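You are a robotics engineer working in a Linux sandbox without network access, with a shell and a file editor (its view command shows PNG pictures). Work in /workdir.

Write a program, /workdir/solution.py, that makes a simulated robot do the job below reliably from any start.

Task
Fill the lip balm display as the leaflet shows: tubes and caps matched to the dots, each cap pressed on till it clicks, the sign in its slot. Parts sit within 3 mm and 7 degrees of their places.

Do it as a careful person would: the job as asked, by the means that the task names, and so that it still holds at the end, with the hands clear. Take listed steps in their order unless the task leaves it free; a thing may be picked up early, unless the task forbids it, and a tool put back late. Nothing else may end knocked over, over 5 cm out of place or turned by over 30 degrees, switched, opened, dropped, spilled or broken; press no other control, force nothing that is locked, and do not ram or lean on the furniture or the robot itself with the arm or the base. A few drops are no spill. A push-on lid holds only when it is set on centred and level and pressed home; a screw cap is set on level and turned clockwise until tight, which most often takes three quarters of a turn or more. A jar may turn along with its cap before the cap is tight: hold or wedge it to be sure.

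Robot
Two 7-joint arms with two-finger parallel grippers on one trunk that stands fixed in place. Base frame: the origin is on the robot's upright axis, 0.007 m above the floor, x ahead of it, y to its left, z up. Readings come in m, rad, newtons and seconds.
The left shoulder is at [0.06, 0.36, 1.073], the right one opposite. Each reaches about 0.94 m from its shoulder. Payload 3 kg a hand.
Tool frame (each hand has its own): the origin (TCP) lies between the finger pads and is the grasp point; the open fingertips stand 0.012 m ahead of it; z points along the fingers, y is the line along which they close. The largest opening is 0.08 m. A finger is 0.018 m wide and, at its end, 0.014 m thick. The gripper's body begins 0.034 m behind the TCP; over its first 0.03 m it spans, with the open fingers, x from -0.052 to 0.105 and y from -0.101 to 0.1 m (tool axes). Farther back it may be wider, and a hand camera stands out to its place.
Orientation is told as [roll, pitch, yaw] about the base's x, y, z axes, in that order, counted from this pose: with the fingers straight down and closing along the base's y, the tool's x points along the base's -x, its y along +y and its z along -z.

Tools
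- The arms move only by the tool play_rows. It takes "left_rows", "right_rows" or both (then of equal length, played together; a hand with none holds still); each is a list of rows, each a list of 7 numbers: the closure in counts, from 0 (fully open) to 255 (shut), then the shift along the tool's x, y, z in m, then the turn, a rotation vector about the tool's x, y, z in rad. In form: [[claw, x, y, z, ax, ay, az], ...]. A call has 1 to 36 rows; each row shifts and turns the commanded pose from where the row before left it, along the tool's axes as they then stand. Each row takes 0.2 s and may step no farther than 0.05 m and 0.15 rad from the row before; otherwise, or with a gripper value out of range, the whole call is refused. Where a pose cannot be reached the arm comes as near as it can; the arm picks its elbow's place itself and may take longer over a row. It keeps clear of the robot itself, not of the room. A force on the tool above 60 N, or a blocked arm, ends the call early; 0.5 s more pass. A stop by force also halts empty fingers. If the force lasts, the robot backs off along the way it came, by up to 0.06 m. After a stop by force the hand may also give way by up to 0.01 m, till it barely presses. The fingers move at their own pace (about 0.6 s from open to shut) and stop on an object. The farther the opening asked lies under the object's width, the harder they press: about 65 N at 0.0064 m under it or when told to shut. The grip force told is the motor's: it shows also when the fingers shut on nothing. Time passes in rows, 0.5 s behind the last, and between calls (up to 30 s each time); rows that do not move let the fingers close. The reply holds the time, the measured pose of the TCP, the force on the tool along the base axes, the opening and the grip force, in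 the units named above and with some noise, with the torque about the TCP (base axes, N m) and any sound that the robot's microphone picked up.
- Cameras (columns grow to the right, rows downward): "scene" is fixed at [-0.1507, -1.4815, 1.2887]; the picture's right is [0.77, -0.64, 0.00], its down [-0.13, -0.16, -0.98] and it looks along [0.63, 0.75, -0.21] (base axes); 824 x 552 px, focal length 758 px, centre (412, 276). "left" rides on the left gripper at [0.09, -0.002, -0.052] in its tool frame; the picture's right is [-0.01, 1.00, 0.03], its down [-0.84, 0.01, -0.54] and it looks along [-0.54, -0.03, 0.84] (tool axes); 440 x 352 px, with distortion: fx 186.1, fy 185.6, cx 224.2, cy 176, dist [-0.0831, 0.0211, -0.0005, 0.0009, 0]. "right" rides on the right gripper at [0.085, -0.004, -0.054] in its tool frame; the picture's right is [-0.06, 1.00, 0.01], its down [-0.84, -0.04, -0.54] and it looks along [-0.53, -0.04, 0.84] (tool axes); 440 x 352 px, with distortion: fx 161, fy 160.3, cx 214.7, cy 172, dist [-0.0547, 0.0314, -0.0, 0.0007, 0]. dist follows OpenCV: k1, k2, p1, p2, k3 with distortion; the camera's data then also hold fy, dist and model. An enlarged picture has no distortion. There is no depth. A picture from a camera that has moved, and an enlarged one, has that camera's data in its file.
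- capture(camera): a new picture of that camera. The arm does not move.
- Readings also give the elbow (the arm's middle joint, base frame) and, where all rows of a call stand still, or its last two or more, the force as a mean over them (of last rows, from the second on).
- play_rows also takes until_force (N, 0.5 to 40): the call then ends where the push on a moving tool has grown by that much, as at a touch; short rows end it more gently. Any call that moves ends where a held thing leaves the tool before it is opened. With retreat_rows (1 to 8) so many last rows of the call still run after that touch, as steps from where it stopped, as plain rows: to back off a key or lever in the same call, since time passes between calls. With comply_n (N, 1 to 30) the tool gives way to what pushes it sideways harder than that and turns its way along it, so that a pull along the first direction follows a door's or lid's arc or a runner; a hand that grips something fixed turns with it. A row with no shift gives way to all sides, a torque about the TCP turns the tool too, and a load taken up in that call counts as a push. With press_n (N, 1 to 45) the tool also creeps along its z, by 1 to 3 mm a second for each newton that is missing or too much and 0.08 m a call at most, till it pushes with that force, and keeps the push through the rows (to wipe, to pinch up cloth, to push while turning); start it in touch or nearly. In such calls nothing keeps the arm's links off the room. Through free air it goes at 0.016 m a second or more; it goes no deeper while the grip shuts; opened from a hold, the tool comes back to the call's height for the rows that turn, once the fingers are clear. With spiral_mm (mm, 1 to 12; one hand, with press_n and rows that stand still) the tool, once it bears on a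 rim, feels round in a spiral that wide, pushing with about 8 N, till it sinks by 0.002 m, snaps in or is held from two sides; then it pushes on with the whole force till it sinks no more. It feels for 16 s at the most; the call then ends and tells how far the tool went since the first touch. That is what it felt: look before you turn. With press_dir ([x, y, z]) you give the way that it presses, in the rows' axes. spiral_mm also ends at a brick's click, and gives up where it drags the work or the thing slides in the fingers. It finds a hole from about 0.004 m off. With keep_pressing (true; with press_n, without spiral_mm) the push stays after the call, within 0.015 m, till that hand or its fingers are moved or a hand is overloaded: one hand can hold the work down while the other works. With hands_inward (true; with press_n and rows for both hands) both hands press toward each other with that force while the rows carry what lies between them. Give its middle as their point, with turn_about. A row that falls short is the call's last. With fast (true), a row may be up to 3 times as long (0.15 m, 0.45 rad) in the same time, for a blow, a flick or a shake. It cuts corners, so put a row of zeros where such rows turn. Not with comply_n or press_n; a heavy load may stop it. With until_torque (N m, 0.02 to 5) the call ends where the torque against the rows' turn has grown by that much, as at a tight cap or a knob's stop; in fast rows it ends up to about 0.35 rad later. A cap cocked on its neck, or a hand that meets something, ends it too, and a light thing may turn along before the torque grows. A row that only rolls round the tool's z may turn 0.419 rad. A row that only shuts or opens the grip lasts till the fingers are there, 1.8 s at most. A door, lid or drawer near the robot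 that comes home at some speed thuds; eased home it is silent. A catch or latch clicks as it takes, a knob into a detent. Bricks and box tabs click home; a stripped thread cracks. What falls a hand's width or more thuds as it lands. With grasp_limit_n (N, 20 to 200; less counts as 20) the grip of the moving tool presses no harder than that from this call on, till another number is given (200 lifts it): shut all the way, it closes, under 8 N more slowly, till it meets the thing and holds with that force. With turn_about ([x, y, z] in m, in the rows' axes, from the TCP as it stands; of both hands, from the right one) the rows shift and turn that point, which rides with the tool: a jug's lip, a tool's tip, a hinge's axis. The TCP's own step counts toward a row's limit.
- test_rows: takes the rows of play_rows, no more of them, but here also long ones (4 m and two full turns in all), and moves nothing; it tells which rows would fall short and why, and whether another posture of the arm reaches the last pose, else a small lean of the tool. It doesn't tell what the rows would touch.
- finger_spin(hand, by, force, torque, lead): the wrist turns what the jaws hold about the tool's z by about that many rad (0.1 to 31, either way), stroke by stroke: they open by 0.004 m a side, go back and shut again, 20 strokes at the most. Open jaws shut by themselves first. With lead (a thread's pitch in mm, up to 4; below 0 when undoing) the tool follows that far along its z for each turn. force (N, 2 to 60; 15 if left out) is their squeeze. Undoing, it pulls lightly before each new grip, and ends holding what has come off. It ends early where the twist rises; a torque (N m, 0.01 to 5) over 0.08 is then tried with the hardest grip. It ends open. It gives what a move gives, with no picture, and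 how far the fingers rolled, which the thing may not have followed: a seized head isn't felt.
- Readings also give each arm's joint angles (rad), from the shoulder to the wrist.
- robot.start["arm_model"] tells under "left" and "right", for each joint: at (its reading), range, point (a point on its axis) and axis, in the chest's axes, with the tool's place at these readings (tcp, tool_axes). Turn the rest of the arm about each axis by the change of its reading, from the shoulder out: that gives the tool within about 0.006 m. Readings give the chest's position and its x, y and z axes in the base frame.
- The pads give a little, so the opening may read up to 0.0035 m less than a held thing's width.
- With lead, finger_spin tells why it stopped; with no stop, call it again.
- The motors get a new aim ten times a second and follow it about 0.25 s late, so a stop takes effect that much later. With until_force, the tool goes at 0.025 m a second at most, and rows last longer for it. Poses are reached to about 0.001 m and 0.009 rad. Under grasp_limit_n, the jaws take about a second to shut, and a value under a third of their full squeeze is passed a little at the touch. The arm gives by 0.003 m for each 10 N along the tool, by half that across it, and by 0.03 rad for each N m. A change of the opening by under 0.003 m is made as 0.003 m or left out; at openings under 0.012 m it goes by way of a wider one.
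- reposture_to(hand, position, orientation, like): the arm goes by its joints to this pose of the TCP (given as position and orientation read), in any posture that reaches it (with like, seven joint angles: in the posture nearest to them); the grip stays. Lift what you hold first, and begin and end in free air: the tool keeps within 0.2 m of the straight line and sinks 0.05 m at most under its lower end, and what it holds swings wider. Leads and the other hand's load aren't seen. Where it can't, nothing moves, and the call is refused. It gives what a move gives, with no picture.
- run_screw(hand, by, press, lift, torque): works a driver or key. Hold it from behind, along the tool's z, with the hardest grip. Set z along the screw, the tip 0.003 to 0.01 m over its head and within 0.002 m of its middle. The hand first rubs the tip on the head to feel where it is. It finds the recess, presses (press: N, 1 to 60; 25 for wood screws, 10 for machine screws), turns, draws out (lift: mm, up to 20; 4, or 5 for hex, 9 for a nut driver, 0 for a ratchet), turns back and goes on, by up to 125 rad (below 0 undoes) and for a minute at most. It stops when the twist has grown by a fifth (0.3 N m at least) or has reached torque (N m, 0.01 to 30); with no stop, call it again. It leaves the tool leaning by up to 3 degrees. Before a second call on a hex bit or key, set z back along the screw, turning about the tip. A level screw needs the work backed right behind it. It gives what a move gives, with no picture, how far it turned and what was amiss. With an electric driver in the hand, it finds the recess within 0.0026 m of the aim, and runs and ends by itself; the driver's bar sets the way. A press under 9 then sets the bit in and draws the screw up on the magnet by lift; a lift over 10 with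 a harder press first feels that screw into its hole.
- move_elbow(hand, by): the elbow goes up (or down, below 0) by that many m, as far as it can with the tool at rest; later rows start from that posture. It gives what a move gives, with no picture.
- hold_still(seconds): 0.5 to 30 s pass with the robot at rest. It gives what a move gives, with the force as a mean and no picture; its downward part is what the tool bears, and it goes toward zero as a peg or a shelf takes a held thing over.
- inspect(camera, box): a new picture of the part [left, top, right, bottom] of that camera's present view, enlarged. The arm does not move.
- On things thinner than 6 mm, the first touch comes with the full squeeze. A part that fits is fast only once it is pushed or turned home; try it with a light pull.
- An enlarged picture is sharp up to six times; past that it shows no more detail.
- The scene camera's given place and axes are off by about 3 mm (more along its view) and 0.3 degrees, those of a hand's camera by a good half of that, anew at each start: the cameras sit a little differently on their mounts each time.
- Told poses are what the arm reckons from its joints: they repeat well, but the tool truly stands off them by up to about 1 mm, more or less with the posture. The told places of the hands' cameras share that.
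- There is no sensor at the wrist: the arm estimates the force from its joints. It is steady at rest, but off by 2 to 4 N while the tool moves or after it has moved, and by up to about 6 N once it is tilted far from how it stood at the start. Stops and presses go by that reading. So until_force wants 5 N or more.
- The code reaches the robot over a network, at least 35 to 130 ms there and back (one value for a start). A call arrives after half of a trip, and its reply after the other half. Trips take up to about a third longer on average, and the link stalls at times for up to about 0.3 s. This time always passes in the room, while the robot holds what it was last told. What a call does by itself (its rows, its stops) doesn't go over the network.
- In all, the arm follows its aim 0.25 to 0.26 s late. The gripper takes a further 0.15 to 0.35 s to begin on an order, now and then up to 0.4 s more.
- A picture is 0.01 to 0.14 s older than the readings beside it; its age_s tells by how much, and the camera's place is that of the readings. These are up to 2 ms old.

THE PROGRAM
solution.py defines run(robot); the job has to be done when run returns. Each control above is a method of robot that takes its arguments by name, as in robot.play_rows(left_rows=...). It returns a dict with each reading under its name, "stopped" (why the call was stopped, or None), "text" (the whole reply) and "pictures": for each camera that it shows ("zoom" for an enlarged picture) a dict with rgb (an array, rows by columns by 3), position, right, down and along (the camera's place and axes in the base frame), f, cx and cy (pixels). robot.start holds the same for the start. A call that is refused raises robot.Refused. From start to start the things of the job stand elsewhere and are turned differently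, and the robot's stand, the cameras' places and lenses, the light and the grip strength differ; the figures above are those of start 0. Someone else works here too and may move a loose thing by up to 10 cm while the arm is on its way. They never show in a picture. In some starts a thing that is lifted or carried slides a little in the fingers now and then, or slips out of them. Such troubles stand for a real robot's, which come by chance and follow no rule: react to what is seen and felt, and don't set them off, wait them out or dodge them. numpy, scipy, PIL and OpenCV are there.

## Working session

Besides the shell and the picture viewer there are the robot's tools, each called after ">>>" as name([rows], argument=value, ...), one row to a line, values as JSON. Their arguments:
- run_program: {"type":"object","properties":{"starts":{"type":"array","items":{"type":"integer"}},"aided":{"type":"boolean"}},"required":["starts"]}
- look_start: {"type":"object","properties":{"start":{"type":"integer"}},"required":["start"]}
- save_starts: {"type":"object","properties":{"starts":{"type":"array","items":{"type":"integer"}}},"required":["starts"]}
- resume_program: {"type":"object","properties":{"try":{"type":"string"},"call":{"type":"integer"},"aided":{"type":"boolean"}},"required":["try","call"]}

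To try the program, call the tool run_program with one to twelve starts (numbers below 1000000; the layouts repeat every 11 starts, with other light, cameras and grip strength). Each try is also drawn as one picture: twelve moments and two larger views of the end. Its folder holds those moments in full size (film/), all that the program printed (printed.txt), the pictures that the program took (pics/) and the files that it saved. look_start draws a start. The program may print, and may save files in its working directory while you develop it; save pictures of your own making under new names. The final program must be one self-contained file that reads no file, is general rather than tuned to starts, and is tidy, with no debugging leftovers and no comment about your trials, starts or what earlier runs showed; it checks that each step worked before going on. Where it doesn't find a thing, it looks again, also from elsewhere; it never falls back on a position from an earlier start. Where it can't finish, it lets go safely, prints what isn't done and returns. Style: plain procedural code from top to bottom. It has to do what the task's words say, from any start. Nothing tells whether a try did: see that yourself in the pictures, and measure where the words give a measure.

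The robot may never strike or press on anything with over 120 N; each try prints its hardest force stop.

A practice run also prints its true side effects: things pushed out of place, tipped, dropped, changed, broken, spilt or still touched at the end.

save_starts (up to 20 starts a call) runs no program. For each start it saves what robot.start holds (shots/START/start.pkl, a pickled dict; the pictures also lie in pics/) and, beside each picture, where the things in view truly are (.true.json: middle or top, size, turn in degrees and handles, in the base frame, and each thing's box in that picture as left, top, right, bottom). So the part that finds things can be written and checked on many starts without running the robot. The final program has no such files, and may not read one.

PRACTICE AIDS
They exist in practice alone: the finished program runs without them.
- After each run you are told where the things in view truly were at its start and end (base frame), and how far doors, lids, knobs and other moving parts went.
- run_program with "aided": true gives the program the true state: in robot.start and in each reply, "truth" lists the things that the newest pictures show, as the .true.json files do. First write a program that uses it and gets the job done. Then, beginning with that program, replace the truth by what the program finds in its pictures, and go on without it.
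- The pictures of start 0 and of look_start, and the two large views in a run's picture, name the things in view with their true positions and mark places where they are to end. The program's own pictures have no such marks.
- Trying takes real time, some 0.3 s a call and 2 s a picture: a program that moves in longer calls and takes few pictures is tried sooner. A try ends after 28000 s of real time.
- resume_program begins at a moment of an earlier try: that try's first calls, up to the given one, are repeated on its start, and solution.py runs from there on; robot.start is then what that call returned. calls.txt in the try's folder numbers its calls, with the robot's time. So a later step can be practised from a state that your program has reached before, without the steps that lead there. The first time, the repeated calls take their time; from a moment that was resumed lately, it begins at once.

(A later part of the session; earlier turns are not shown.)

```bash
cd /workdir && cat src/p4_scene.py
```

```text
# ---------------------------------------------------------------- what stands where
# world["loose"] holds the poses of the things that lie about, world["done"] names those in their places.

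def seat_of(thing):
    """A thing's pose in the finished display."""
    if thing == SIGN:
        point = (SLOT_X, 0, SLOT_TOP - SLOT_DEPTH)
    else:
        point = np.add(HOLES[thing[1]], (0, 0, TUBE_BODY * (thing[0] == "cap") - HOLE_DEPTH))
    return placed(world["stand"], point), world["stand"][1]


def known_poses():
    poses = {**world["loose"], **{thing: seat_of(thing) for thing in world["done"]}}
    for arm in arms.values():
        if arm["held"]:
            poses[arm["held"]] = held_pose(arm)
    return poses


def bounds_of(thing):
    """The corners of a thing's bounding box in its own nominal millimetres."""
    if thing == STAND:
        return corners(STAND_BLOCKS[0][0], (*STAND_BLOCKS[0][1][:2], SLOT_TOP))
    radius = RADIUS[thing[0]]
    half = SIGN_HALF_LENGTH if thing == SIGN else radius
    return corners((-radius, -half, 0), (radius, half, LENGTH[thing[0]]))


def solids(*left_out):
    """The known things as beads (x, y, z, radius) for the round ones and boxes (pose, low, high) for the rest."""
    beads, boxes = [np.zeros((0, 4))], []
    if world["stand"] and STAND not in left_out:
        boxes += [(world["stand"], size(low), size(high)) for low, high in STAND_BLOCKS]
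    for thing, pose in known_poses().items():
        if thing == SIGN and thing not in left_out:
            boxes.append((pose, *size(bounds_of(SIGN)[[0, -1]])))
        elif thing not in left_out:
            levels = np.linspace(5.5, LENGTH[thing[0]] - 5.5, int(LENGTH[thing[0]] / 6))
            centres = placed(pose, levels[:, None] * UP)
            beads.append(np.c_[centres, np.full(len(levels), size(RADIUS[thing[0]]))])
    return np.concatenate(beads), boxes


def hand_boxes(width):
    """The fingers (the first six) and the hand's body as boxes (low, high) in the tool frame."""
    finger = np.multiply(FINGER_BOXES, MM) + [0, width / 2, 0]
    return np.concatenate([finger, np.sort(finger * [1, -1, 1], axis=1), np.multiply(BODY_BOXES, MM)])


def hidden_test(*left_out):
    """A function that tells which points a view cannot see for the hands and the other known things."""
    beads, boxes = solids(*left_out)

    def hidden(view, points):
        sight, to_beads = points - view["eye"], beads[:, :3] - view["eye"]
        distance = np.linalg.norm(sight, axis=1, keepdims=True)
        along = sight / distance @ to_beads.T
        near = np.sum(to_beads ** 2, axis=1) - along ** 2 < (beads[:, 3] + 0.5 * MM) ** 2
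        poses, lows, highs = zip(*boxes, *view["hands"])
        origins, axes = (np.array(each) for each in zip(*poses))
        starts, ways = (view["eye"] - origins)[:, None] @ axes, sight @ axes + 1e-9
        a, b = (np.array(lows)[:, None] - starts) / ways, (np.array(highs)[:, None] - starts) / ways
        enters, leaves = np.minimum(a, b).max(axis=2), np.maximum(a, b).min(axis=2)
        return (np.any(near & (along > 0) & (along < distance + 4 * MM), axis=1)
                | np.any((enters < leaves) & (leaves > 0) & (enters < 0.995), axis=0))

    return hidden


def support_height(points):
    """The height of the mat or the stand under each point."""
    local = (points - world["stand"][0]) @ world["stand"][1]
    height = np.zeros(len(points))
    for low, high in size(STAND_BLOCKS):
        height[np.all((local[:, :2] > low[:2]) & (local[:, :2] < high[:2]), axis=1)] = high[2]
    return world["mat"] + height


# ---------------------------------------------------------------- finding things

def guess_stand(view):
    """Find the pattern of the seven dots.  Returns the stand's pose and its apparent scale, or None."""
    spots = {colour: size(np.subtract(hole, (DOT_AHEAD, 0, 0))) for colour, hole in HOLES.items()}
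    wanted = {colour: complex(*spot[:2]) for colour, spot in spots.items()}
    seen = {}
    for colour, spot in spots.items():
        seen[colour] = []
        for blob in blobs(view, colour, 4):
            point = on_level(view, blob.mean(axis=0), world["mat"] + spot[2])
            if 0.1 < len(blob) / (np.pi * (size(DOT_RADIUS) * pixels_per_metre(view, point)) ** 2) < 2.5:
                seen[colour].append(complex(*point[:2]))
    best, best_score = None, 3.0
    for one, two in combinations(HOLES, 2):
        for a, b in product(seen[one], seen[two]):
            factor = (b - a) / (wanted[two] - wanted[one])
            origin = a - factor * wanted[one]
            if 0.8 < abs(factor) < 1.25:
                misses = [min([abs(point - origin - factor * wanted[colour]) for point in seen[colour]], default=1)
                          for colour in HOLES]
                score = np.sum(np.exp(-(np.array(misses) / 0.005) ** 2))
                if score > best_score:
                    pose = np.array([origin.real, origin.imag, world["mat"]]), yawed(np.angle(factor))
                    best, best_score = (pose, abs(factor)), score
    return best


def measure_kit(views):
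    """Measure the mat's height and the kit's scale from the stand as both cameras see it."""
    guesses = [(view, guess_stand(view)) for view in views]
    guesses = [(view, *guess) for view, guess in guesses if guess]
    if len({view["arm"]["name"] for view, _, _ in guesses}) < 2:
        return False
    sights = [unit(placed(pose, (0, 0, 40)) - view["eye"]) for view, pose, _ in guesses]
    across = [np.eye(3) - np.outer(sight, sight) for sight in sights]
    middle = np.linalg.solve(sum(across), sum(each @ view["eye"] for each, (view, _, _) in zip(across, guesses)))
    view, pose, factor = guesses[0]
    scale = world["scale"] * factor * (view["eye"][2] - middle[2]) / (view["eye"] - placed(pose, (0, 0, 40)))[2]
    pose = middle - 40 * MM * scale * UP, pose[1]

    def outline(numbers, seen_by):
        offset = numbers[5:] * seen_by["arm"]["side"]
        axes = yawed(numbers[3]) @ pose[1] * (1 + numbers[4]) * scale / world["scale"]
        return stand_outline((pose[0] + numbers[:3] + offset, axes))

    spread = [0.005] * 3 + [0.05, 0.03] + [1.2 * MM] * 3
    numbers, share, _ = fit_outline([view for view, _, _ in guesses], outline, spread, 0.004, hidden_test(STAND))
    if share < 0.6:
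        return False
    world["stand"] = pose[0] + numbers[:3], yawed(numbers[3]) @ pose[1]
    world["mat"], world["scale"] = world["stand"][0][2], scale * (1 + numbers[4])
    return True


def follow_stand(views):
    """Measure the stand's pose anew, wherever it now is.  Returns how far it has gone, or None if it isn't seen."""
    before = world["stand"]
    for view in [None] + views:
        guess = guess_stand(view) if view else ((np.r_[before[0][:2], world["mat"]], before[1]), 1.0)
        if guess:
            world["stand"] = guess[0]
            pose, share = fit_pose(views, STAND, guess[0], (0.004, 0.004, MM), (0, 0, 0.04), 0.004)
            if share > 0.6:
                world["stand"] = pose
                return np.abs(placed(pose, bounds_of(STAND)) - placed(before, bounds_of(STAND))).max()
    world["stand"] = before
    return None


def colour_scores(views, thing, feet, axes, hidden=None):
    """For each guess at a round part: how much of its colour lies inside and around it, and how much is in sight."""
    radius, length = size(RADIUS[thing[0]]), size(COLOURED_LENGTH[thing[0]])
    inner = [(u, v, 0) for u in (-0.65, 0, 0.65) for v in (-0.8, -0.4, 0, 0.4, 0.8)]
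    outer = [(u, v, 0) for u in (-1.45, 1.45) for v in (-0.6, 0, 0.6)]
    outer += [(u, v, v) for u in (-0.5, 0, 0.5) for v in (-1, 1)]
    u, v, beyond = np.array(inner + outer).T
    inside, outside, in_sight = np.zeros((3, len(feet)))
    for view in views if len(feet) else ():
        centres = feet + axes * length / 2
        sight = unit(centres - view["eye"])
        sideways = unit(np.cross(axes, sight))
        end_on = np.abs(np.sum(axes * sight, axis=1, keepdims=True))
        extent = length / 2 * np.sqrt(1 - end_on ** 2) + radius * end_on * np.sqrt(np.maximum(1 - u ** 2, 0))
        points = (centres[:, None] + (radius * u)[:, None] * sideways[:, None]
                  + (v * extent + 0.45 * radius * beyond)[..., None] * np.cross(sight, sideways)[:, None])
        pixels = project(view, points)
        match = sample(np.float32(colour_mask(view, thing[1])), pixels)
        shown = in_picture(view, pixels)
        if hidden and shown.any():
            shown[shown] = ~hidden(view, (points - radius * sight[:, None])[shown])
        weight = shown[:, :len(inner)].mean(axis=1)
        inside += (match * shown)[:, :len(inner)].mean(axis=1)
        outside += (match * shown)[:, len(inner):].mean(axis=1) * weight
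        in_sight += weight
    return inside / (in_sight + 0.15), outside / (in_sight + 0.15), in_sight


def part_guesses(views, thing):
    """Where a part could stand or lie, going by the patches of its colour: rows of (foot, axis)."""
    radius, length = size(RADIUS[thing[0]]), size(COLOURED_LENGTH[thing[0]])
    level_axes = np.array([yawed(angle)[:, 0] for angle in np.arange(0, 360, 15) * DEG])
    guesses = [np.zeros((0, 6))]
    for view in views:
        for blob in blobs(view, thing[1]):
            middle = on_level(view, blob.mean(axis=0), world["mat"] + length / 2)
            if not 0.3 < len(blob) / (radius * pixels_per_metre(view, middle)) ** 2 < 40:
                continue
            for level in world["mat"] + size([0] + [high[2] for _, high in STAND_BLOCKS[:2]]):
                middles = np.array([on_level(view, blob.mean(axis=0), level + share * length)
                                    for share in np.linspace(0.1, 0.9, 9)])
                feet = np.c_[middles[:, :2], np.full(len(middles), level)]
                guesses.append(np.c_[feet, np.tile(UP, (len(feet), 1))][np.abs(support_height(feet) - level) < MM])
                middle = on_level(view, blob.mean(axis=0), level + radius)
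                if abs(support_height(middle[None])[0] - level) < MM:
                    guesses.append(np.c_[middle - level_axes * length / 2, level_axes])
    guesses, beads = np.concatenate(guesses), solids(thing)[0]
    middles = guesses[:, :3] + guesses[:, 3:] * length / 2
    room = np.linalg.norm(middles[:, None] - beads[:, :3], axis=2).min(axis=1, initial=1.0)
    seats = [np.r_[seat_of((thing[0], colour))[0], UP] for colour in HOLES
             if (("tube", colour) in world["done"]) == (thing[0] == "cap") and (thing[0], colour) not in world["done"]]
    return np.vstack([guesses[(guesses[:, 0] < FARTHEST) & (room > 1.5 * radius)], *seats])


def is_upright(pose):
    return pose[1][2, 2] > 0.9


def fit_resting(views, thing, pose, search):
    """Refine the pose of a thing that rests on something level."""
    if thing == SIGN:
        return fit_pose(views, SIGN, pose, (search, search, MM), (0.004, 0.1, 0.08), search, (0, 0, SIGN_HEIGHT))
    turning = 0.0 if is_upright(pose) else (0.15, 0.15, 0)
    return fit_pose(views, thing, pose, (search, search, MM), turning, search, (0, 0, LENGTH[thing[0]] / 2))


def find_part(views, thing, last_seen):
    """The likeliest pose of a part, and the share of its outline that was found there."""
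    guesses = part_guesses(views, thing)
    inside, around, _ = colour_scores(views, thing, guesses[:, :3], guesses[:, 3:])
    guesses = guesses[np.argsort(around - inside - 0.2 * guesses[:, 5])[:80]]
    bonus = 0.12 * guesses[:, 5]
    if last_seen:
        guesses, bonus = np.vstack([guesses, np.r_[last_seen[0], last_seen[1][:, 2]]]), np.r_[bonus, 0.2]
    inside, around, in_sight = colour_scores(views, thing, guesses[:, :3], guesses[:, 3:], hidden_test(thing))
    scores = inside - around + bonus - 0.15 * np.clip(2 - in_sight, 0, 2)
    found, tried = [], []
    for i in np.argsort(-scores):
        if scores[i] < max(0.3, scores.max() - 0.12) or len(tried) == 3:
            break
        if all(np.linalg.norm(guesses[i, :3] - each) > 0.006 for each in tried):
            tried.append(guesses[i, :3])
            pose, share = fit_resting(views, thing, (guesses[i, :3], rotation_between(UP, guesses[i, 3:])), 0.004)
            found.append((share + scores[i], pose, share))
    return max(found, key=lambda each: each[0], default=(0, None, 0.0))[1:]


def find_sign(views):
    """Find the standing sign by the long green stripe at its top."""
    found = []
    for view in views:
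        for blob in blobs(view, "stripe", 15):
            points = on_level(view, blob, world["mat"] + size(SIGN_HEIGHT - SIGN_STRIPE / 2))
            along = np.linalg.svd(points - points.mean(axis=0), full_matrices=False)[2][0]
            along *= np.sign(along[1])
            spread = (points - points.mean(axis=0)) @ along
            if not 0.9 < np.ptp(spread) / size(SIGN_HALF_LENGTH) < 2.4:
                continue
            for offset in (spread.min() + size(SIGN_HALF_LENGTH), spread.max() - size(SIGN_HALF_LENGTH)):
                foot = np.r_[(points.mean(axis=0) + offset * along)[:2], world["mat"]]
                found.append(fit_resting(views, SIGN, (foot, yawed(np.arctan2(-along[0], along[1]))), 0.005))
    return max((each for each in found if each[1] > 0.45), key=lambda each: each[1], default=(None, 0.0))


def presence(views, thing, pose):
    """How clearly a thing's colour shows where it should be, or None if that place is out of sight."""
    if thing[0] == "tube":
        # Seen from its end, a tube hides behind its white neck.
        views = [view for view in views if unit(view["eye"] - pose[0]) @ pose[1][:, 2] < 0.92]
    if thing != SIGN:
        inside, _, in_sight = colour_scores(views, thing, pose[0][None], pose[1][None, :, 2], hidden_test(thing))
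        return inside[0] if in_sight[0] > 0.6 else None
    stripe = placed(pose, np.linspace((0, -66, 85), (0, 66, 85), 20))
    matches = []
    for view in views:
        if not shows_face(view, pose) or size(SIGN_STRIPE) * pixels_per_metre(view, stripe[10]) < 5:
            continue
        pixels = project(view, stripe)
        nearby = cv2.dilate(colour_map(view, "stripe"), np.ones((7, 7), np.uint8))
        matches.extend(sample(nearby, pixels[None])[0][in_picture(view, pixels) & ~hidden_test(SIGN)(view, stripe)])
    return np.mean(matches) if len(matches) > 12 else None


def review(views, near):
    """Check that the loose things in sight are still there, and refine those near a point."""
    for thing, pose in list(world["loose"].items()):
        score = presence(views, thing, pose)
        if score is None or score > 0.12 and np.linalg.norm(pose[0] - near) > 0.15:
            continue
        refined, share = fit_resting(views, thing, pose, 0.003)
        if share > 0.6:
            world["loose"][thing] = refined
        elif score <= 0.12 and world["missed"].count(thing) < 2:
            world["missed"].append(thing)
            raise RuntimeError(f"the {named(thing)} is no longer where it was")


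def calibrate_camera(robot, arm):
    """Correct the camera's given place by where it sees the hand's own pads."""
    for x, y in ((0.55, 0.17), (0.58, 0.22), (0.52, 0.20)):
        travel(robot, arm, (np.array([x, arm["side"] * y, 0.95]), tool_axes(0, -30 * DEG)))
        view = look(robot, arm, np.concatenate([stroke[0] for stroke in pad_outline(arm["at"], arm["width"])]))
        numbers, share, _ = fit_outline(
            [view], lambda n, _: pad_outline(shifted(view["tool"], view["axes"] @ n), arm["width"]),
            (MM, MM, 3 * MM), 0.006, lambda _, points: np.zeros(len(points), bool))
        if share > 0.85:
            arm["camera_shift"] = -arm["camera_axes"] @ numbers
            return


def overview(robot, arm, place, band):
    """Three pictures side by side of a band of the work top."""
    if not arm["held"]:
        arm["claw"] = 0
    travel(robot, arm, (np.multiply(place, (1, arm["side"], 1)), tool_axes(0)))
    views = []
    for aside in (0.0, -0.22, 0.22):
        y = arm["at"][0][1] + aside
        frame = np.array([(band[0], y, 0), (band[1], y, 0.09), (band[1], y - 0.13, 0.03), (band[1], y + 0.13, 0.03)])
        views.append(look(robot, arm, frame + world["mat"] * UP, 0.005))
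        if world["stand"] is None and aside == 0:
            balance_white(views[0])
    return views


def is_in_place(thing, pose):
    """Whether a thing at this pose is in its place in the display; a cap may still want pressing."""
    middle = (0, 0, LENGTH[thing[0]] / 2)
    off = placed(pose, middle) - placed(seat_of(thing), middle)
    low_enough = abs(off[2]) < (5 * MM if thing[0] == "cap" else 2.5 * MM)
    return np.linalg.norm(off[:2]) < 2.8 * MM and low_enough and angle_between(pose[1][:, 2], UP) < 6 * DEG


def find_things(views, last_seen):
    """Find each thing that is neither in its place nor in a hand.  Returns the least sure one's share."""
    for thing in list(world["done"]):
        score = presence(views, thing, seat_of(thing))
        if score is not None and score < 0.12:
            world["done"].discard(thing)
            world["clicked"].discard(thing)
    world["loose"], shares = {}, {}
    wanted = [SIGN] + [(kind, colour) for kind in ("tube", "cap") for colour in HOLES]
    wanted = [thing for thing in wanted if thing not in known_poses()]
    # The second round knows what hides what.
    for thing in wanted + wanted:
        world["loose"].pop(thing, None)
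        pose, shares[thing] = find_sign(views) if thing == SIGN else find_part(views, thing, last_seen.get(thing))
        if shares[thing] > 0.3:
            world["loose"][thing] = pose
    return min(shares.values(), default=1.0)


def survey(robot):
    """Find the stand and all the loose things, looking from more places while one is missing or in doubt."""
    views, last_seen = [], world["loose"]
    world["views"] = views
    for number, lookout in enumerate(LOOKOUTS):
        for arm in arms.values():
            views += overview(robot, arm, *lookout)
        if number == 0 or world["stand"] is None and not measure_kit(views):
            continue
        if follow_stand(views) is not None and find_things(views, last_seen) > 0.5:
            break
    if world["stand"] is None:
        raise RuntimeError("the stand was not found")
    for thing, pose in list(world["loose"].items()):
        if is_in_place(thing, pose):
            del world["loose"][thing]
            world["done"].add(thing)
    things = {**world["loose"], STAND: world["stand"]}
    world["far"] = max(world["far"], *(placed(pose, bounds_of(thing))[:, 0].max() for thing, pose in things.items()))
```

```bash
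cd /workdir && cat src/p5_plan.py; cat src/debug.py
```

```text
# ---------------------------------------------------------------- choosing grasps
# A pose's cost grows as the arm nears the end of its reach or the hand comes close to something.

def box_spots(pose, low, high, spacing, radius=0.0):
    """Rows of (x, y, z, radius) that fill a box."""
    steps = (np.linspace(*each) for each in zip(low, high, ((high - low) / spacing).astype(int) + 2))
    points = pose[0] + np.array(list(product(*steps))) @ pose[1].T
    return np.c_[points, np.full(len(points), radius)]


def obstacles(near, *left_out):
    """The known things around a point as rows of (x, y, z, radius)."""
    beads, boxes = solids(*left_out)
    spots = np.concatenate([beads] + [box_spots(*box, (0.007, 0.007, 0.025)) for box in boxes])
    return spots[(np.linalg.norm(spots[:, :2] - near[:2], axis=1) < 0.19) & (spots[:, 2] > world["mat"] + MM)]


def boxes_with_camera(arm, width):
    camera = arm["camera_place"] + (0.004, 0, -0.005)
    return np.concatenate([hand_boxes(width), [[camera - 0.015, camera + 0.015]]])


def clearance(arm, pose, width, spots):
    """The hand's least distance from the spots, the mat and the leaflet that leans behind the kit."""
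    boxes = boxes_with_camera(arm, width)
    middles, halves = boxes.mean(axis=1), (boxes[:, 1] - boxes[:, 0]) / 2

    def room(origin, normal):
        local = normal @ pose[1]
        return (pose[0] - origin) @ normal + middles @ local - halves @ np.abs(local)

    over_mat = room(world["mat"] * UP, UP)[len(FINGER_BOXES) * 2:].min()
    before_leaflet = room(np.array([world["far"] + 0.035, 0, world["mat"]]), unit(np.array([-1, 0, 0.4]))).min()
    local = (spots[:, :3] - pose[0]) @ pose[1]
    close = local[:, 2] < 0.035
    outside = np.maximum(np.abs(local[close, None] - middles) - halves, 0)
    gaps = np.sqrt(np.sum(outside ** 2, axis=2).min(axis=1)) - spots[close, 3]
    return min(over_mat, before_leaflet, gaps.min(initial=1.0))


def pose_cost(arm, pose, width, spots):
    reach = max(stretch(arm, pose[0] + lift * UP, pose[1][:, 2]) for lift in (0, 0.035))
    if reach > REACH or pose[1][2, 2] > -0.35:
        return np.inf
    wrist = abs(wrist_turn(arm, pose)[1])
    gap = clearance(arm, pose, width, spots) if wrist < 148 * DEG else 0.0
    if gap < 1.5 * MM:
        return np.inf
    return (max(reach - 0.685, 0) / 0.018) ** 2 + (max(0.011 - gap, 0) / 0.0035) ** 2 + (wrist / (150 * DEG)) ** 4


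def grasp_at(nominal_mm, axes):
    """A thing's pose in the tool frame when the pads' middle is on this point of it, with the tool at these axes."""
    return in_frame((size(nominal_mm) - PAD_MIDDLE * MM * axes[:, 2], axes), (np.zeros(3), np.eye(3)))


def best_holding(arm, pose, in_hand, width, spots):
    """The cheapest way round a part's axis to hold it at this pose: (cost, the tool's pose)."""
    axis = pose[1][:, 2]
    axes = rotation_between(UP, axis) @ yawed(0 if is_upright(pose) else np.arctan2(axis[1], axis[0]))
    best = np.inf, None
    for spin in np.arange(0, 360, 10 if is_upright(pose) else 180) * DEG:
        tool = tool_holding((pose[0], axes @ yawed(spin)), in_hand)
        tips = tool[0][2] + 12.2 * MM * tool[1][2, 2] - PAD_HALF_WIDTH * MM * abs(tool[1][2, 0])
        tool = shifted(tool, max(pose[0][2] - size(CAP_RADIUS) * (not is_upright(pose)) + 2 * MM - tips, 0) * UP)
        best = min(best, (pose_cost(arm, tool, width, spots), tool), key=lambda each: each[0])
    return best


def opening(kind, spare):
    return 2 * size(RADIUS[kind]) + spare


def plan_part(thing, goal):
    """The best grasp that serves both for picking a part up and for standing it at the goal: (cost, arm, pose)."""
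    kind, pose = thing[0], world["loose"][thing]
    here, there = obstacles(pose[0], thing), obstacles(goal[0], thing, ("tube", thing[1]))
    best = np.inf, None, None
    for tilt, height, arm in product(sorted(range(-65, 60, 5), key=abs), GRASP_HEIGHTS[kind], arms.values()):
        cost = (tilt / 25) ** 2 + GRASP_HEIGHTS[kind].index(height) * 0.5
        if cost < best[0]:
            in_hand = grasp_at((0, 0, height), tool_axes(0, tilt * DEG))
            picking, tool = best_holding(arm, pose, in_hand, opening(kind, PICK_SPARE), here)
            if cost + picking < best[0]:
                cost += picking + best_holding(arm, goal, in_hand, opening(kind, RELEASE_SPARE), there)[0]
                best = min(best, (cost, arm, tool), key=lambda each: each[0])
    return best


def plan_press(cap):
    """The best pose for shut fingertips on top of a cap: (cost, arm, pose)."""
    seat = seat_of(cap)
    spots = obstacles(seat[0], cap, ("tube", cap[1]))
    best = np.inf, None, None
    for tilt, arm in product(sorted(range(-30, 35, 5), key=abs), arms.values()):
        cost = (tilt / 10) ** 2 + 4 * (np.linalg.norm(arm["at"][0] - seat[0]) > 0.1)
        if cost < best[0]:
            axes = tool_axes(0, tilt * DEG)
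            touching = np.array([6.0 * np.sign(tilt), 0, 12.2]) * MM
            in_hand = in_frame((size(CAP_LENGTH) * UP - axes @ touching, axes), (np.zeros(3), np.eye(3)))
            pressing, tool = best_holding(arm, seat, in_hand, 0.0, spots)
            best = min(best, (cost + pressing, arm, tool), key=lambda each: each[0])
    return best


def slot_entry(lean, depth, dip=0.0, inset=0.0):
    """The sign's pose when it leans toward the robot and reaches this far (m) into the slot.

    dip turns it so that one corner leads (the left one above zero), inset keeps that corner off the slot's end.
    """
    leaning = world["stand"][1] @ turn([0, -lean, 0])
    axes, end = leaning @ turn([-dip, 0, 0]), np.sign(dip) * SIGN_HALF_LENGTH
    corner = placed(world["stand"], (SLOT_X, end, SLOT_TOP)) - leaning @ (0, np.sign(dip) * inset, depth)
    return corner - size(end) * axes[:, 1], axes


def depth_at(lean):
    """How far a leaning sign goes into the slot before it would jam."""
    return size(min(3 + 1.2 / np.tan(lean + 0.001), SLOT_DEPTH))


def best_lean(arm, in_hand, spots):
    """The least costly lean at which this arm can bring the held sign into the slot: (cost, lean)."""
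    options = []
    for degrees in (0, 3, 8, 12):
        tool = tool_holding(slot_entry(degrees * DEG, depth_at(degrees * DEG)), in_hand)
        options.append((pose_cost(arm, tool, SIGN_OPENING, spots) + degrees / 3 + 8 * (degrees > 3), degrees * DEG))
    return min(options)


def sign_pinches(arm):
    """The pinches on the sign's top edge as (own cost, cost at the slot, the sign's pose in the hand)."""
    spots, pinches = obstacles(seat_of(SIGN)[0], SIGN), []
    for tilt, along, side in product(range(-50, 60, 10), (0, -25, 25, -50, 50), (-90, 90)):
        in_hand = grasp_at((0, along, PINCH_HEIGHT), tool_axes(side * DEG, tilt * DEG))
        sees_end = abs((arm["camera_place"] - in_hand[0]) @ in_hand[1][:, 1]) > size(SIGN_HALF_LENGTH + 15)
        cost = (tilt / 30) ** 2 + (along / 60) ** 2 + 1.5 * (not sees_end)
        pinches.append((cost, best_lean(arm, in_hand, spots)[0], in_hand))
    return sorted(pinches, key=lambda pinch: pinch[0])


def least_slot_cost():
    return min(cost + at_slot for arm in arms.values() for cost, at_slot, _ in sign_pinches(arm))


def top_edge(pose):
    return box_spots(pose, *size([(0, -SIGN_HALF_LENGTH, SIGN_HEIGHT), (0, SIGN_HALF_LENGTH, SIGN_HEIGHT)]), 0.005)


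def tipped_sign(pose, lean):
    """The sign leaning toward the robot: about its foot as far as its holder allows, then about the pinch."""
    at_foot = np.clip(lean, -HOLDER_PLAY, HOLDER_PLAY)
    pose = turned_about((pose[0], yawed(yaw_of(pose[1]))), pose[0], -at_foot * pose[1][:, 1])
    return turned_about(pose, placed(pose, (0, 0, PINCH_HEIGHT)), (at_foot - lean) * pose[1][:, 1])


def plan_sign():
    """The best pinch for picking the sign up: (cost, arm, pose, the sign's pose in the hand).

    The hand may lean for more reach.  If the pinch does not serve at the slot, it leaves room for the other hand.
    """
    pose = world["loose"][SIGN]
    spots, passing_on = obstacles(pose[0], SIGN), least_slot_cost() + HANDOVER_COST
    best = np.inf, None, None, None
    for arm in arms.values():
        for own, at_slot, in_hand in sign_pinches(arm):
            outward = arm["side"] * ((0, 0, -0.06) - in_hand[0]) @ in_hand[1][:, 1]
            later = min(at_slot, passing_on + (max(0.06 - outward, 0) / 0.02) ** 2)
            for lean in sorted(range(-10, 22, 2), key=abs):
                cost = own + later + (lean / 6) ** 2
                if cost < best[0]:
                    tipped = tipped_sign(pose, lean * DEG)
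                    tool = tool_holding(tipped, in_hand)
                    cost += pose_cost(arm, tool, SIGN_PICK_OPENING, np.concatenate([spots, top_edge(tipped)]))
                    best = min(best, (cost, arm, tool, in_hand), key=lambda each: each[0])
    return best


def plan_take_over(giver):
    """The best pinch for the other hand on the held sign: (cost, the sign's pose in that hand)."""
    taker, pose = other_arm(giver), held_pose(giver)
    hand = [box_spots(giver["at"], *box, 0.012, 0.012) for box in boxes_with_camera(giver, SIGN_OPENING)]
    spots = np.concatenate(hand + [top_edge(pose)])
    best = np.inf, None
    for own, at_slot, in_hand in sign_pinches(taker):
        cost, tool = own + min(at_slot, 40), tool_holding(pose, in_hand)
        if cost < best[0]:
            cost += max(pose_cost(taker, each, SIGN_OPENING, spots) for each in (tool, drawn_back(tool, 0.05)))
            best = min(best, (cost, in_hand), key=lambda each: each[0])
    return best


def is_bare_mat(views, point):
    """Whether a patch around the point is plain and pale in the views that show it."""
    patch = point + np.array(list(product(np.linspace(-0.02, 0.02, 11), np.linspace(-0.02, 0.02, 11), [0])))
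    hidden, verdicts = hidden_test(), []
    for view in views:
        pixels = project(view, patch)
        shown = in_picture(view, pixels) & ~hidden(view, patch)
        if shown.mean() > 0.7:
            _, saturation, value = sample(view["hsv"], pixels[None])[0][shown].T
            verdicts.append(saturation.max() < 0.2 and value.min() > 0.65 * np.median(value))
    return bool(verdicts) and all(verdicts)


def free_place(*left_out):
    """An upright pose on bare mat with room around it, as near as can be to where both arms reach with ease."""
    spots = obstacles(np.array([0.7, 0.0]), *left_out)
    options = []
    for x, y in product(np.arange(0.62, 0.78, 0.015), np.arange(-0.14, 0.15, 0.02)):
        room = np.linalg.norm(spots[:, :2] - (x, y), axis=1).min(initial=1.0)
        options.append((np.hypot(x - 0.68, y) + 5 * max(0.06 - room, 0), x, y, room))
    for _, x, y, room in sorted(options):
        point = np.array([x, y, world["mat"]])
        if room > 0.03 and is_bare_mat(world["views"], point):
            return point, np.eye(3)
    raise RuntimeError("there is no free place on the mat")


# ================================================================ DEBUG (not part of the final program)
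import pickle, time, traceback, copy
np.set_printoptions(precision=2, suppress=True, linewidth=200)
SNAPS, TRUTHS, LAST = [], [], {}
LOG = open('log.txt', 'w')
_print = print
def _log(*a): _print(f"[{LAST.get('clock', 0):.0f}]", *a, file=LOG, flush=True)
def print(*a):
    _log(*a); _print(f"[{LAST.get('clock', 0):.0f}]", *a)
_note = note
def note(reply):
    LAST['clock'] = reply['clock']
    if 'truth' in reply: LAST['truth'] = reply['truth']
    first = reply['text'].split('\n')
    odd = [l for l in first if any(k in l.lower() for k in ('snap', 'click', 'thud', 'sound', 'short', 'left the', 'leaves', 'crack', 'heard'))]
    if odd: _log('   REPLY', [l[:200] for l in odd])
    elif reply['stopped'] and 'force on the tool changed' not in reply['stopped']: _log('   STOP', reply['stopped'])
    _note(reply)
_look = look
def look(robot, arm, points, margin=0.01):
    v = _look(robot, arm, points, margin)
    SNAPS.append(copy.deepcopy(({k: x for k, x in world.items() if k != 'views'}, arms, arm['name'], traceback.extract_stack()[-3].name + '>' + traceback.extract_stack()[-2].name, LAST.get('clock'))))
    TRUTHS.append(LAST.get('truth'))
    return v
def _wrap(name, show):
    f = globals()[name]
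    def g(*a, **k):
        r = f(*a, **k)
        try:
            s = show(r, *a, **k)
            if s: _log(name, f'#{len(SNAPS) - 1}', s)
        except Exception as e: _log(name, 'show failed', repr(e))
        return r
    globals()[name] = g
def _survey_errors():
    T = LAST.get('all', {})
    out = []
    for th, p in world['loose'].items():
        c = placed(p, (0, 0, LENGTH[th[0]] / 2))
        ts = [np.array(t['centre']) for t in T.values() if th[0] in t['name']]
        if ts:
            e = min(np.linalg.norm(c - t) for t in ts)
            if e > 0.003: out.append((th, round(float(e) * 1e3, 1)))
    return out
def _tool(arm, pose):
    if pose is None: return 'None'
    z = pose[1][:, 2]
    return f"{arm['name']} p={pose[0] * 1e3} spin={np.degrees(sum(wrist_turn(arm, pose))):.0f} tilt={np.degrees(angle_between(z, -UP)):.0f} stretch={stretch(arm, pose[0], z):.3f}"
def _inhand(arm):
    p, R = arm['in_hand']; return f"in_hand={p * 1e3} ang={np.degrees(np.arctan2(R[0, 2], -R[2, 2])):.1f}"
_wrap('calibrate_camera', lambda r, robot, arm: f"{arm['name']} {arm['camera_shift'] * 1e3}")
_survey = survey
def survey(robot):
    LAST['all'] = {}
    _survey(robot)
_wrap('survey', lambda r, robot: f"mat={world['mat']:.4f} k={world['scale']:.4f} stand={world['stand'][0] * 1e3} {np.degrees(yaw_of(world['stand'][1])):.1f} loose={len(world['loose'])} lying={[t for t, p in world['loose'].items() if not is_upright(p)]} errors={_survey_errors()}")
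_wrap('plan_part', lambda r, thing, goal: f"{thing} cost={r[0]:.1f} {_tool(r[1], r[2])}")
_wrap('plan_press', lambda r, cap: f"{cap} cost={r[0]:.1f} {_tool(r[1], r[2])}")
_wrap('plan_sign', lambda r: f"cost={r[0]:.1f} {_tool(r[1], r[2])} {r[3][0] * 1e3} slot={best_lean(r[1], r[3], obstacles(seat_of(SIGN)[0], SIGN))}")
_wrap('take', lambda r, robot, arm, thing, in_hand=None: f"{thing} w={arm['width'] * 1e3:.1f} {_inhand(arm)}")
def _err(thing, pose):
    T = LAST.get('truth')
    if not T: return ''
    T = T['things'] if isinstance(T, dict) else T
    c = placed(pose, (0, 0, LENGTH[thing[0]] / 2))
    T = [t for t in T if thing[0] in t['name']]
    if not T: return ' no truth'
    t = min(T, key=lambda t: np.linalg.norm(c - t['centre']))
    return f" err={(c - t['centre']) * 1e3} true tilt={t.get('tilt')} mine={np.degrees(angle_between(pose[1][:, 2], UP)):.1f}"
_wrap('measure_in_hand', lambda r, arm, view: f'{r} ' + _inhand(arm) + _err(arm['held'], held_pose(arm)))
_wrap('measure_sign_in_hand', lambda r, arm, view: f"{_inhand(arm)}" + _err(SIGN, held_pose(arm)))
_wrap('measure_near_end', lambda r, arm, view: f"{_inhand(arm)}")
_wrap('corner_depths', lambda r, robot, arm: f"{r * 1e3} at {(held_pose(arm)[0] - slot_entry(0, 0)[0]) @ world['stand'][1] * 1e3} F={arm['force']}")
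_wrap('plan_take_over', lambda r, giver: f"cost={r[0]:.1f} {_tool(other_arm(giver), tool_holding(held_pose(giver), r[1]))} giver {_tool(giver, giver['at'])}")
_wrap('hand_over', lambda r, robot, giver: f"w={other_arm(giver)['width']}")
_wrap('enter_slot', lambda r, robot, arm, lean, aside: f"{r} lean={lean / DEG:.0f} aside={aside}")
_wrap('line_up', lambda r, robot, arm: f"off={(held_pose(arm)[0] - r) * 1e3} vs seat={(r - mouth_of(arm['held'])) * 1e3} {_tool(arm, arm['at'])}")
_wrap('push_in', lambda r, robot, arm, mouth, depth: f"{r} off={(held_pose(arm)[0] - mouth) / world['scale'] * 1e3} F={arm['force']}")
_wrap('find_things', lambda r, views, last: f'{r:.2f} views={len(views)}')
_wrap('set_down', lambda r, robot, arm: f"{world['loose'][world['relayed'][-1]][0] * 1e3}")
_wrap('insert_sign', lambda r, robot, arm: f"{(world['loose'][SIGN][0] - seat_of(SIGN)[0]) @ world['stand'][1] * 1e3} F={arm['force']}")
_wrap('feel_in', lambda r, robot, arm: 'spiral')
_wrap('confirm_seated', lambda r, robot, arm, thing: f"{thing} {(r[0] - seat_of(thing)[0]) * 1e3} {np.degrees(r[1][:2, 2])}")
_wrap('press_cap', lambda r, robot, cap: f"{cap} ok")
_wrap('confirm_sign', lambda r, robot: 'done' if SIGN in world['done'] else f"not right {(world['loose'][SIGN][0] - seat_of(SIGN)[0]) * 1e3} {np.degrees(world['loose'][SIGN][1][:2, 2])}")
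_play = play
def play(robot, arm, poses, step=0.046, still=0, **options):
    r = _play(robot, arm, poses, step, still, **options)
    if 'press_n' in options: _log('   press', options['press_n'], arm['force'], arm['at'][0] * 1e3)
    return r
_run = run
class _Robot:
    def __init__(self, robot): self.robot = robot
    def __getattr__(self, name): return getattr(self.robot, name)
    def inspect(self, **k):
        r = self.robot.inspect(**k)
        LAST['truth'] = T = r.get('truth')
        if T:
            for t in (T['things'] if isinstance(T, dict) else T): LAST.setdefault('all', {})[t['name'], tuple(t['centre'])] = t
        return r
def run(robot):
    t = time.time()
    try: _run(_Robot(robot))
    finally:
        pickle.dump(SNAPS, open('snaps.pkl', 'wb')); pickle.dump(TRUTHS, open('truths.pkl', 'wb')); _log('real', round(time.time() - t), 'cpu', round(time.process_time()), 'pictures', len(SNAPS))
```

```bash
cd /workdir && sed -n 1,290p src/p6_steps.py
```

```text
# ---------------------------------------------------------------- picking up

def look_at(robot, arm, things, margin=0.01):
    """A picture that frames these things, given as pairs (thing, pose)."""
    return look(robot, arm, np.concatenate([placed(pose, bounds_of(thing)) for thing, pose in things]), margin)


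def follow(thing, grasp, before):
    """A grasp that was made for a thing's earlier pose, brought to where the thing is now known to be."""
    now = world["loose"][thing]
    if thing == SIGN:
        return from_frame(now, in_frame(before, grasp))
    middle = (0, 0, 0.7 * LENGTH[thing[0]])
    return shifted(grasp, placed(now, middle) - placed(before, middle))


def approach(robot, arm, thing, grasp, width):
    """Bring the open hand down to a grasp, looking twice on the way, and correct it by what is seen."""
    park(robot, other_arm(arm))
    arm["claw"] = claw_for(width)
    travel(robot, arm, grasp)
    pose = world["loose"][thing]
    around = pose[0] + 0.03 * UP + corners((-0.08, -0.08, 0), (0.08, 0.08, 0))
    review([look(robot, arm, np.r_[around, placed(pose, bounds_of(thing))])], pose[0])
    grasp, pose = follow(thing, grasp, pose), world["loose"][thing]
    if clearance(arm, grasp, width, obstacles(pose[0], thing)) < 0.5 * MM:
        raise RuntimeError(f"there is no room for the hand at the {named(thing)}")
    heights = arm["aim"][0][2] - 0.01, grasp[0][2] + 0.06, grasp[0][2] + 0.03
    move(robot, arm, [raised_to(arm, grasp, height) for height in heights], 0.03)
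    view = look_at(robot, arm, [(thing, pose)], 0.015)
    seen, share = fit_resting([view], thing, pose, 0.005)
    if share > 0.4:
        world["loose"][thing] = seen
    elif thing == SIGN or presence([view], thing, pose) is not None:
        raise RuntimeError(f"the {named(thing)} is not under the hand")
    grasp = follow(thing, grasp, pose)
    play(robot, arm, [(arm["aim"][0] + (grasp[0] - arm["at"][0]) * (1, 1, 0) - 0.004 * UP, grasp[1])], still=1)
    if lower_till_touch(robot, arm, arm["aim"][0][2] - grasp[0][2], 8) and arm["at"][0][2] > grasp[0][2] + 3 * MM:
        raise RuntimeError(f"the hand met something on its way down to the {named(thing)}")


def let_go(robot, arm, width):
    arm["held"] = None
    set_fingers(robot, arm, width)


def grip(robot, arm, thing):
    """Shut the fingers and check that the thing is between them."""
    open_width = arm["width"]
    if thing == SIGN:
        # Shut briskly, so that the tipping sign has no time to sink between the pads.
        set_fingers(robot, arm, 0.0, grasp_limit_n=200)
    set_fingers(robot, arm, 0.0, grasp_limit_n=22)
    least, most = (0.15, 4) if thing == SIGN else (0.6, 1.15)
    if not least < arm["width"] / opening(thing[0], 0) < most:
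        let_go(robot, arm, open_width)
        raise RuntimeError(f"the fingers did not close on the {named(thing)}")


def take(robot, arm, thing, in_hand=None):
    """Grip the thing between the fingers and lift it clear."""
    grip(robot, arm, thing)
    pose = world["loose"].pop(thing)
    if in_hand is None:
        place, axes = in_frame(arm["at"], pose)
        in_hand = place * (1, 0, 1), rotation_between(axes[:, 2], unit(axes[:, 2] * (1, 0, 1))) @ axes
    arm.update(held=thing, in_hand=in_hand, tries_left=2)
    move(robot, arm, [shifted(arm["aim"], 0.03 * (pose[1][:, 2] if is_upright(pose) else UP))], 0.006)


def pick_part(robot, candidates):
    """Pick up one of these parts.  It is bound for the mat if no one grasp serves for the whole way."""
    plans = []
    for thing in candidates:
        cost, arm, grasp = plan_part(thing, seat_of(thing))
        plans.append((cost, arm, grasp, thing, False))
        if cost > 6:
            cost, arm, grasp = plan_part(thing, free_place(thing))
            plans.append((cost + 3 + 20 * world["relayed"].count(thing), arm, grasp, thing, True))
        if min(plan[0] for plan in plans) < 4 or thing in world["relayed"] and plans[0][0] < 12:
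            break
    cost, arm, grasp, thing, relay = min(plans, key=lambda plan: plan[0])
    if cost == np.inf:
        raise RuntimeError("no grasp was found for the " + " or the ".join(named(each) for each in candidates))
    approach(robot, arm, thing, grasp, opening(thing[0], PICK_SPARE))
    take(robot, arm, thing)
    if relay:
        arm["tries_left"] = 0


def pick_sign(robot):
    cost, arm, grasp, in_hand = plan_sign()
    if cost == np.inf:
        raise RuntimeError("no grasp was found for the sign")
    approach(robot, arm, SIGN, grasp, SIGN_PICK_OPENING)
    take(robot, arm, SIGN, in_hand)


# ---------------------------------------------------------------- putting in tubes and caps

def measure_in_hand(arm, view):
    """Find how a part sits between the pads, which may have let it slide.  Returns whether it was seen."""
    thing, hidden = arm["held"], hidden_test(arm["held"])
    before = from_frame(view["tool"], arm["in_hand"])
    _, y, z = view["tool"][1].T
    axis, pads = before[1][:, 2], view["tool"][0] + PAD_MIDDLE * MM * z

    def adjusted(pose, numbers):
        return shifted(turned_about(pose, pads, numbers[3] * y), numbers[:3] @ [np.cross(y, axis), y, axis])

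    results = []
    for swing, slide in product((0, -8, 8, -20, 20), (0, -3, -7, -12, 5, -20)):
        start = shifted(turned_about(before, pads, swing * DEG * y), slide * MM * axis)
        numbers, share, _ = fit_outline([view], lambda n, _: outline_of(thing, adjusted(start, n), view, start),
                                        (0.6 * MM, 0.5 * MM, 2 * MM, 0.08 if swing else 0.004), 0.003, hidden)
        results.append((share - 0.25 * (swing != 0), adjusted(start, numbers)))
        if max(each[0] for each in results) > 0.75:
            break
    share, pose = max(results, key=lambda each: each[0])
    if share > 0.3:
        arm["in_hand"] = in_frame(view["tool"], pose)
    return share > 0.3


def straight_over(arm, point):
    """The tool's pose that brings the held part upright with its lower end at this point."""
    axes = arm["aim"][1]
    axis = axes @ arm["in_hand"][1][:, 2]
    if angle_between(axis, UP) > 1.2 * DEG:
        axes = rotation_between(axis, UP) @ axes
    return point - axes @ arm["in_hand"][0], axes


def carry_over(robot, arm, goal):
    """Carry the held part to above an upright pose, with the hand turned so that it has room there."""
    thing = arm["held"]
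    spots = obstacles(goal[0], thing, ("tube", thing[1]))
    _, tool = best_holding(arm, goal, arm["in_hand"], opening(thing[0], RELEASE_SPARE), spots)
    if tool is None:
        raise RuntimeError(f"the {named(thing)} cannot be put in place as it is held")
    park(robot, other_arm(arm))
    travel(robot, arm, tool)


def check_stand(view):
    """Measure the stand anew.  Returns whether it is still where the hand was sent for it."""
    gone = follow_stand([view])
    if gone is None:
        raise RuntimeError("the stand is not seen")
    return gone < 0.008


def measure_standing(view, thing):
    """The pose of a tube or a cap in the display, where it may lean a little."""
    start = shifted(seat_of(thing), (thing[0] == "cap") * size(CAP_PROUD) * UP)
    pose, share = fit_pose([view], thing, start, (0.6 * MM, 0.6 * MM, 2 * MM), (0.02, 0.02, 0), 0.005)
    if share > 0.35 and is_in_place(thing, pose):
        return pose
    if world["missed"].count(thing) < 2:
        world["missed"].append(thing)
        world["done"].discard(thing)
        raise RuntimeError(f"the {named(thing)} is not seen in its place")
    return start


def mouth_of(thing, view=None):
    """Where a part's lower end goes in: the hole's mouth for a tube, the top of its tube for a cap."""
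    tube = "tube", thing[1]
    if thing == tube:
        return placed(world["stand"], HOLES[thing[1]])
    return placed(measure_standing(view, tube) if view else seat_of(tube), (0, 0, TUBE_LENGTH))


def line_up(robot, arm):
    """Hold the part just over its hole or tube, correcting by sight.  Returns that mouth's place."""
    thing, tube = arm["held"], ("tube", arm["held"][1])
    for _ in range(3):
        move(robot, arm, [straight_over(arm, mouth_of(thing) + 0.008 * UP)], 0.03)
        view = look_at(robot, arm, [(STAND, world["stand"]), (thing, held_pose(arm))], 0.0)
        if not check_stand(view):
            raise RuntimeError("the stand has moved")
        if thing != tube:
            view = look_at(robot, arm, [(thing, held_pose(arm)), (tube, seat_of(tube))], 0.004)
        if not measure_in_hand(arm, view):
            raise RuntimeError(f"the {named(thing)} is not seen in the hand")
        mouth = mouth_of(thing, view)
        off = mouth - held_pose(arm)[0]
        if angle_between(held_pose(arm)[1][:, 2], UP) < 2.5 * DEG and -0.012 < off[2] < -0.004:
            break
    for _ in range(2):
        off = mouth - held_pose(arm)[0]
        if np.linalg.norm(off[:2]) > 0.2 * MM:
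            play(robot, arm, [shifted(arm["aim"], off * (1, 1, 0) - 1.6 * MM * UP)], still=2)
    return mouth


def push_in(robot, arm, mouth, depth):
    """Lower the held part till it touches.  Returns whether it went in below the mouth by about this depth."""
    for force in (6, 10):
        lower_till_touch(robot, arm, held_pose(arm)[0][2] - mouth[2] + depth + 4 * MM, force)
        reached = mouth[2] - held_pose(arm)[0][2]
        if reached < 2 * MM or reached > depth - 2.5 * MM:
            break
    return reached > depth - 5 * MM


def feel_in(robot, arm):
    """Search for the opening in a small spiral under a light push."""
    play(robot, arm, [], still=3, press_n=9, spiral_mm=3, press_dir=(-UP @ arm["aim"][1]).tolist())
    arm["aim"] = arm["at"][0], arm["aim"][1]


def fit_part(robot, arm):
    """Put the held tube into its hole, or the held cap on its tube, and let go."""
    thing = arm["held"]
    for _ in range(3):
        carry_over(robot, arm, seat_of(thing))
        view = look_at(robot, arm, [(STAND, world["stand"]), (thing, held_pose(arm))])
        measure_in_hand(arm, view)
        if check_stand(view):
            break
    review([view], seat_of(thing)[0])
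    depth = size(HOLE_DEPTH if thing[0] == "tube" else TUBE_LENGTH - TUBE_BODY - CAP_PROUD)
    for attempt in range(4):
        mouth, clicks = line_up(robot, arm), world["clicks"]
        if push_in(robot, arm, mouth, depth):
            break
        if attempt:
            feel_in(robot, arm)
            if push_in(robot, arm, mouth, depth):
                break
        rise(robot, arm, max(mouth[2] - held_pose(arm)[0][2], 0) + 0.01)
    else:
        raise RuntimeError(f"the {named(thing)} would not go in")
    let_go(robot, arm, opening(thing[0], RELEASE_SPARE))
    world["done"].add(thing)
    if world["clicks"] > clicks:
        world["clicked"].add(thing)
    rise(robot, arm, 0.035)
    if is_finished(thing):
        confirm_seated(robot, arm, thing)


def confirm_seated(robot, arm, thing):
    """Look whether a tube or cap is down in its place.  Returns its pose."""
    return measure_standing(look_at(robot, arm, [(thing, seat_of(thing))], 0.018), thing)


def press_cap(robot, cap):
    """Press a cap down with the shut fingertips, harder in stages, till it clicks."""
    _, arm, tool = plan_press(cap)
    if tool is None:
        raise RuntimeError(f"the {named(cap)} cannot be reached for pressing")
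    park(robot, other_arm(arm))
    above = shifted(tool, 0.03 * UP)
    shift, turning = in_frame(arm["aim"], above)
    if np.linalg.norm(shift) > 0.03 or Rotation.from_matrix(turning).magnitude() > 0.3:
        travel(robot, arm, tool)
    move(robot, arm, [above], 0.03)
    top = (0, 0, CAP_LENGTH)
    tool = shifted(tool, placed(confirm_seated(robot, arm, cap), top) - placed(seat_of(cap), top))
    arm["claw"], clicks = 255, world["clicks"]
    move(robot, arm, [above, above, shifted(tool, 0.004 * UP)], 0.01)
    if not lower_till_touch(robot, arm, 0.018, 6):
        raise RuntimeError(f"the fingertips missed the {named(cap)}")
    start, down = arm["aim"], (-UP @ arm["aim"][1]).tolist()
    for force in (13, 21, 29, 37, 45, 45, None):
        if world["clicks"] > clicks:
            break
        # The arm bends under the load, which would carry the fingertips aside.
        steady = shifted(arm["aim"], (start[0] - arm["at"][0]) * (1, 1, 0))
        if force is None:
            play(robot, arm, [shifted(steady, -0.006 * UP)], 0.001, still=2)
        elif play(robot, arm, [steady], still=2, press_n=force, press_dir=down):
            break
    eased = shifted(start, 0.8 * MM * max(arm["force"][2], 0) * UP)
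    play(robot, arm, [eased, shifted(eased, 0.03 * UP)], 0.012, still=2)
    if world["clicks"] == clicks:
        raise RuntimeError(f"the {named(cap)} did not click")
    world["clicked"].add(cap)


def set_down(robot, arm):
    """Stand the held part upright on a free place of the mat and let go."""
    thing = arm["held"]
    goal = free_place(thing)
    carry_over(robot, arm, goal)
    measure_in_hand(arm, look_at(robot, arm, [(thing, held_pose(arm)), (thing, goal)], 0.03))
```

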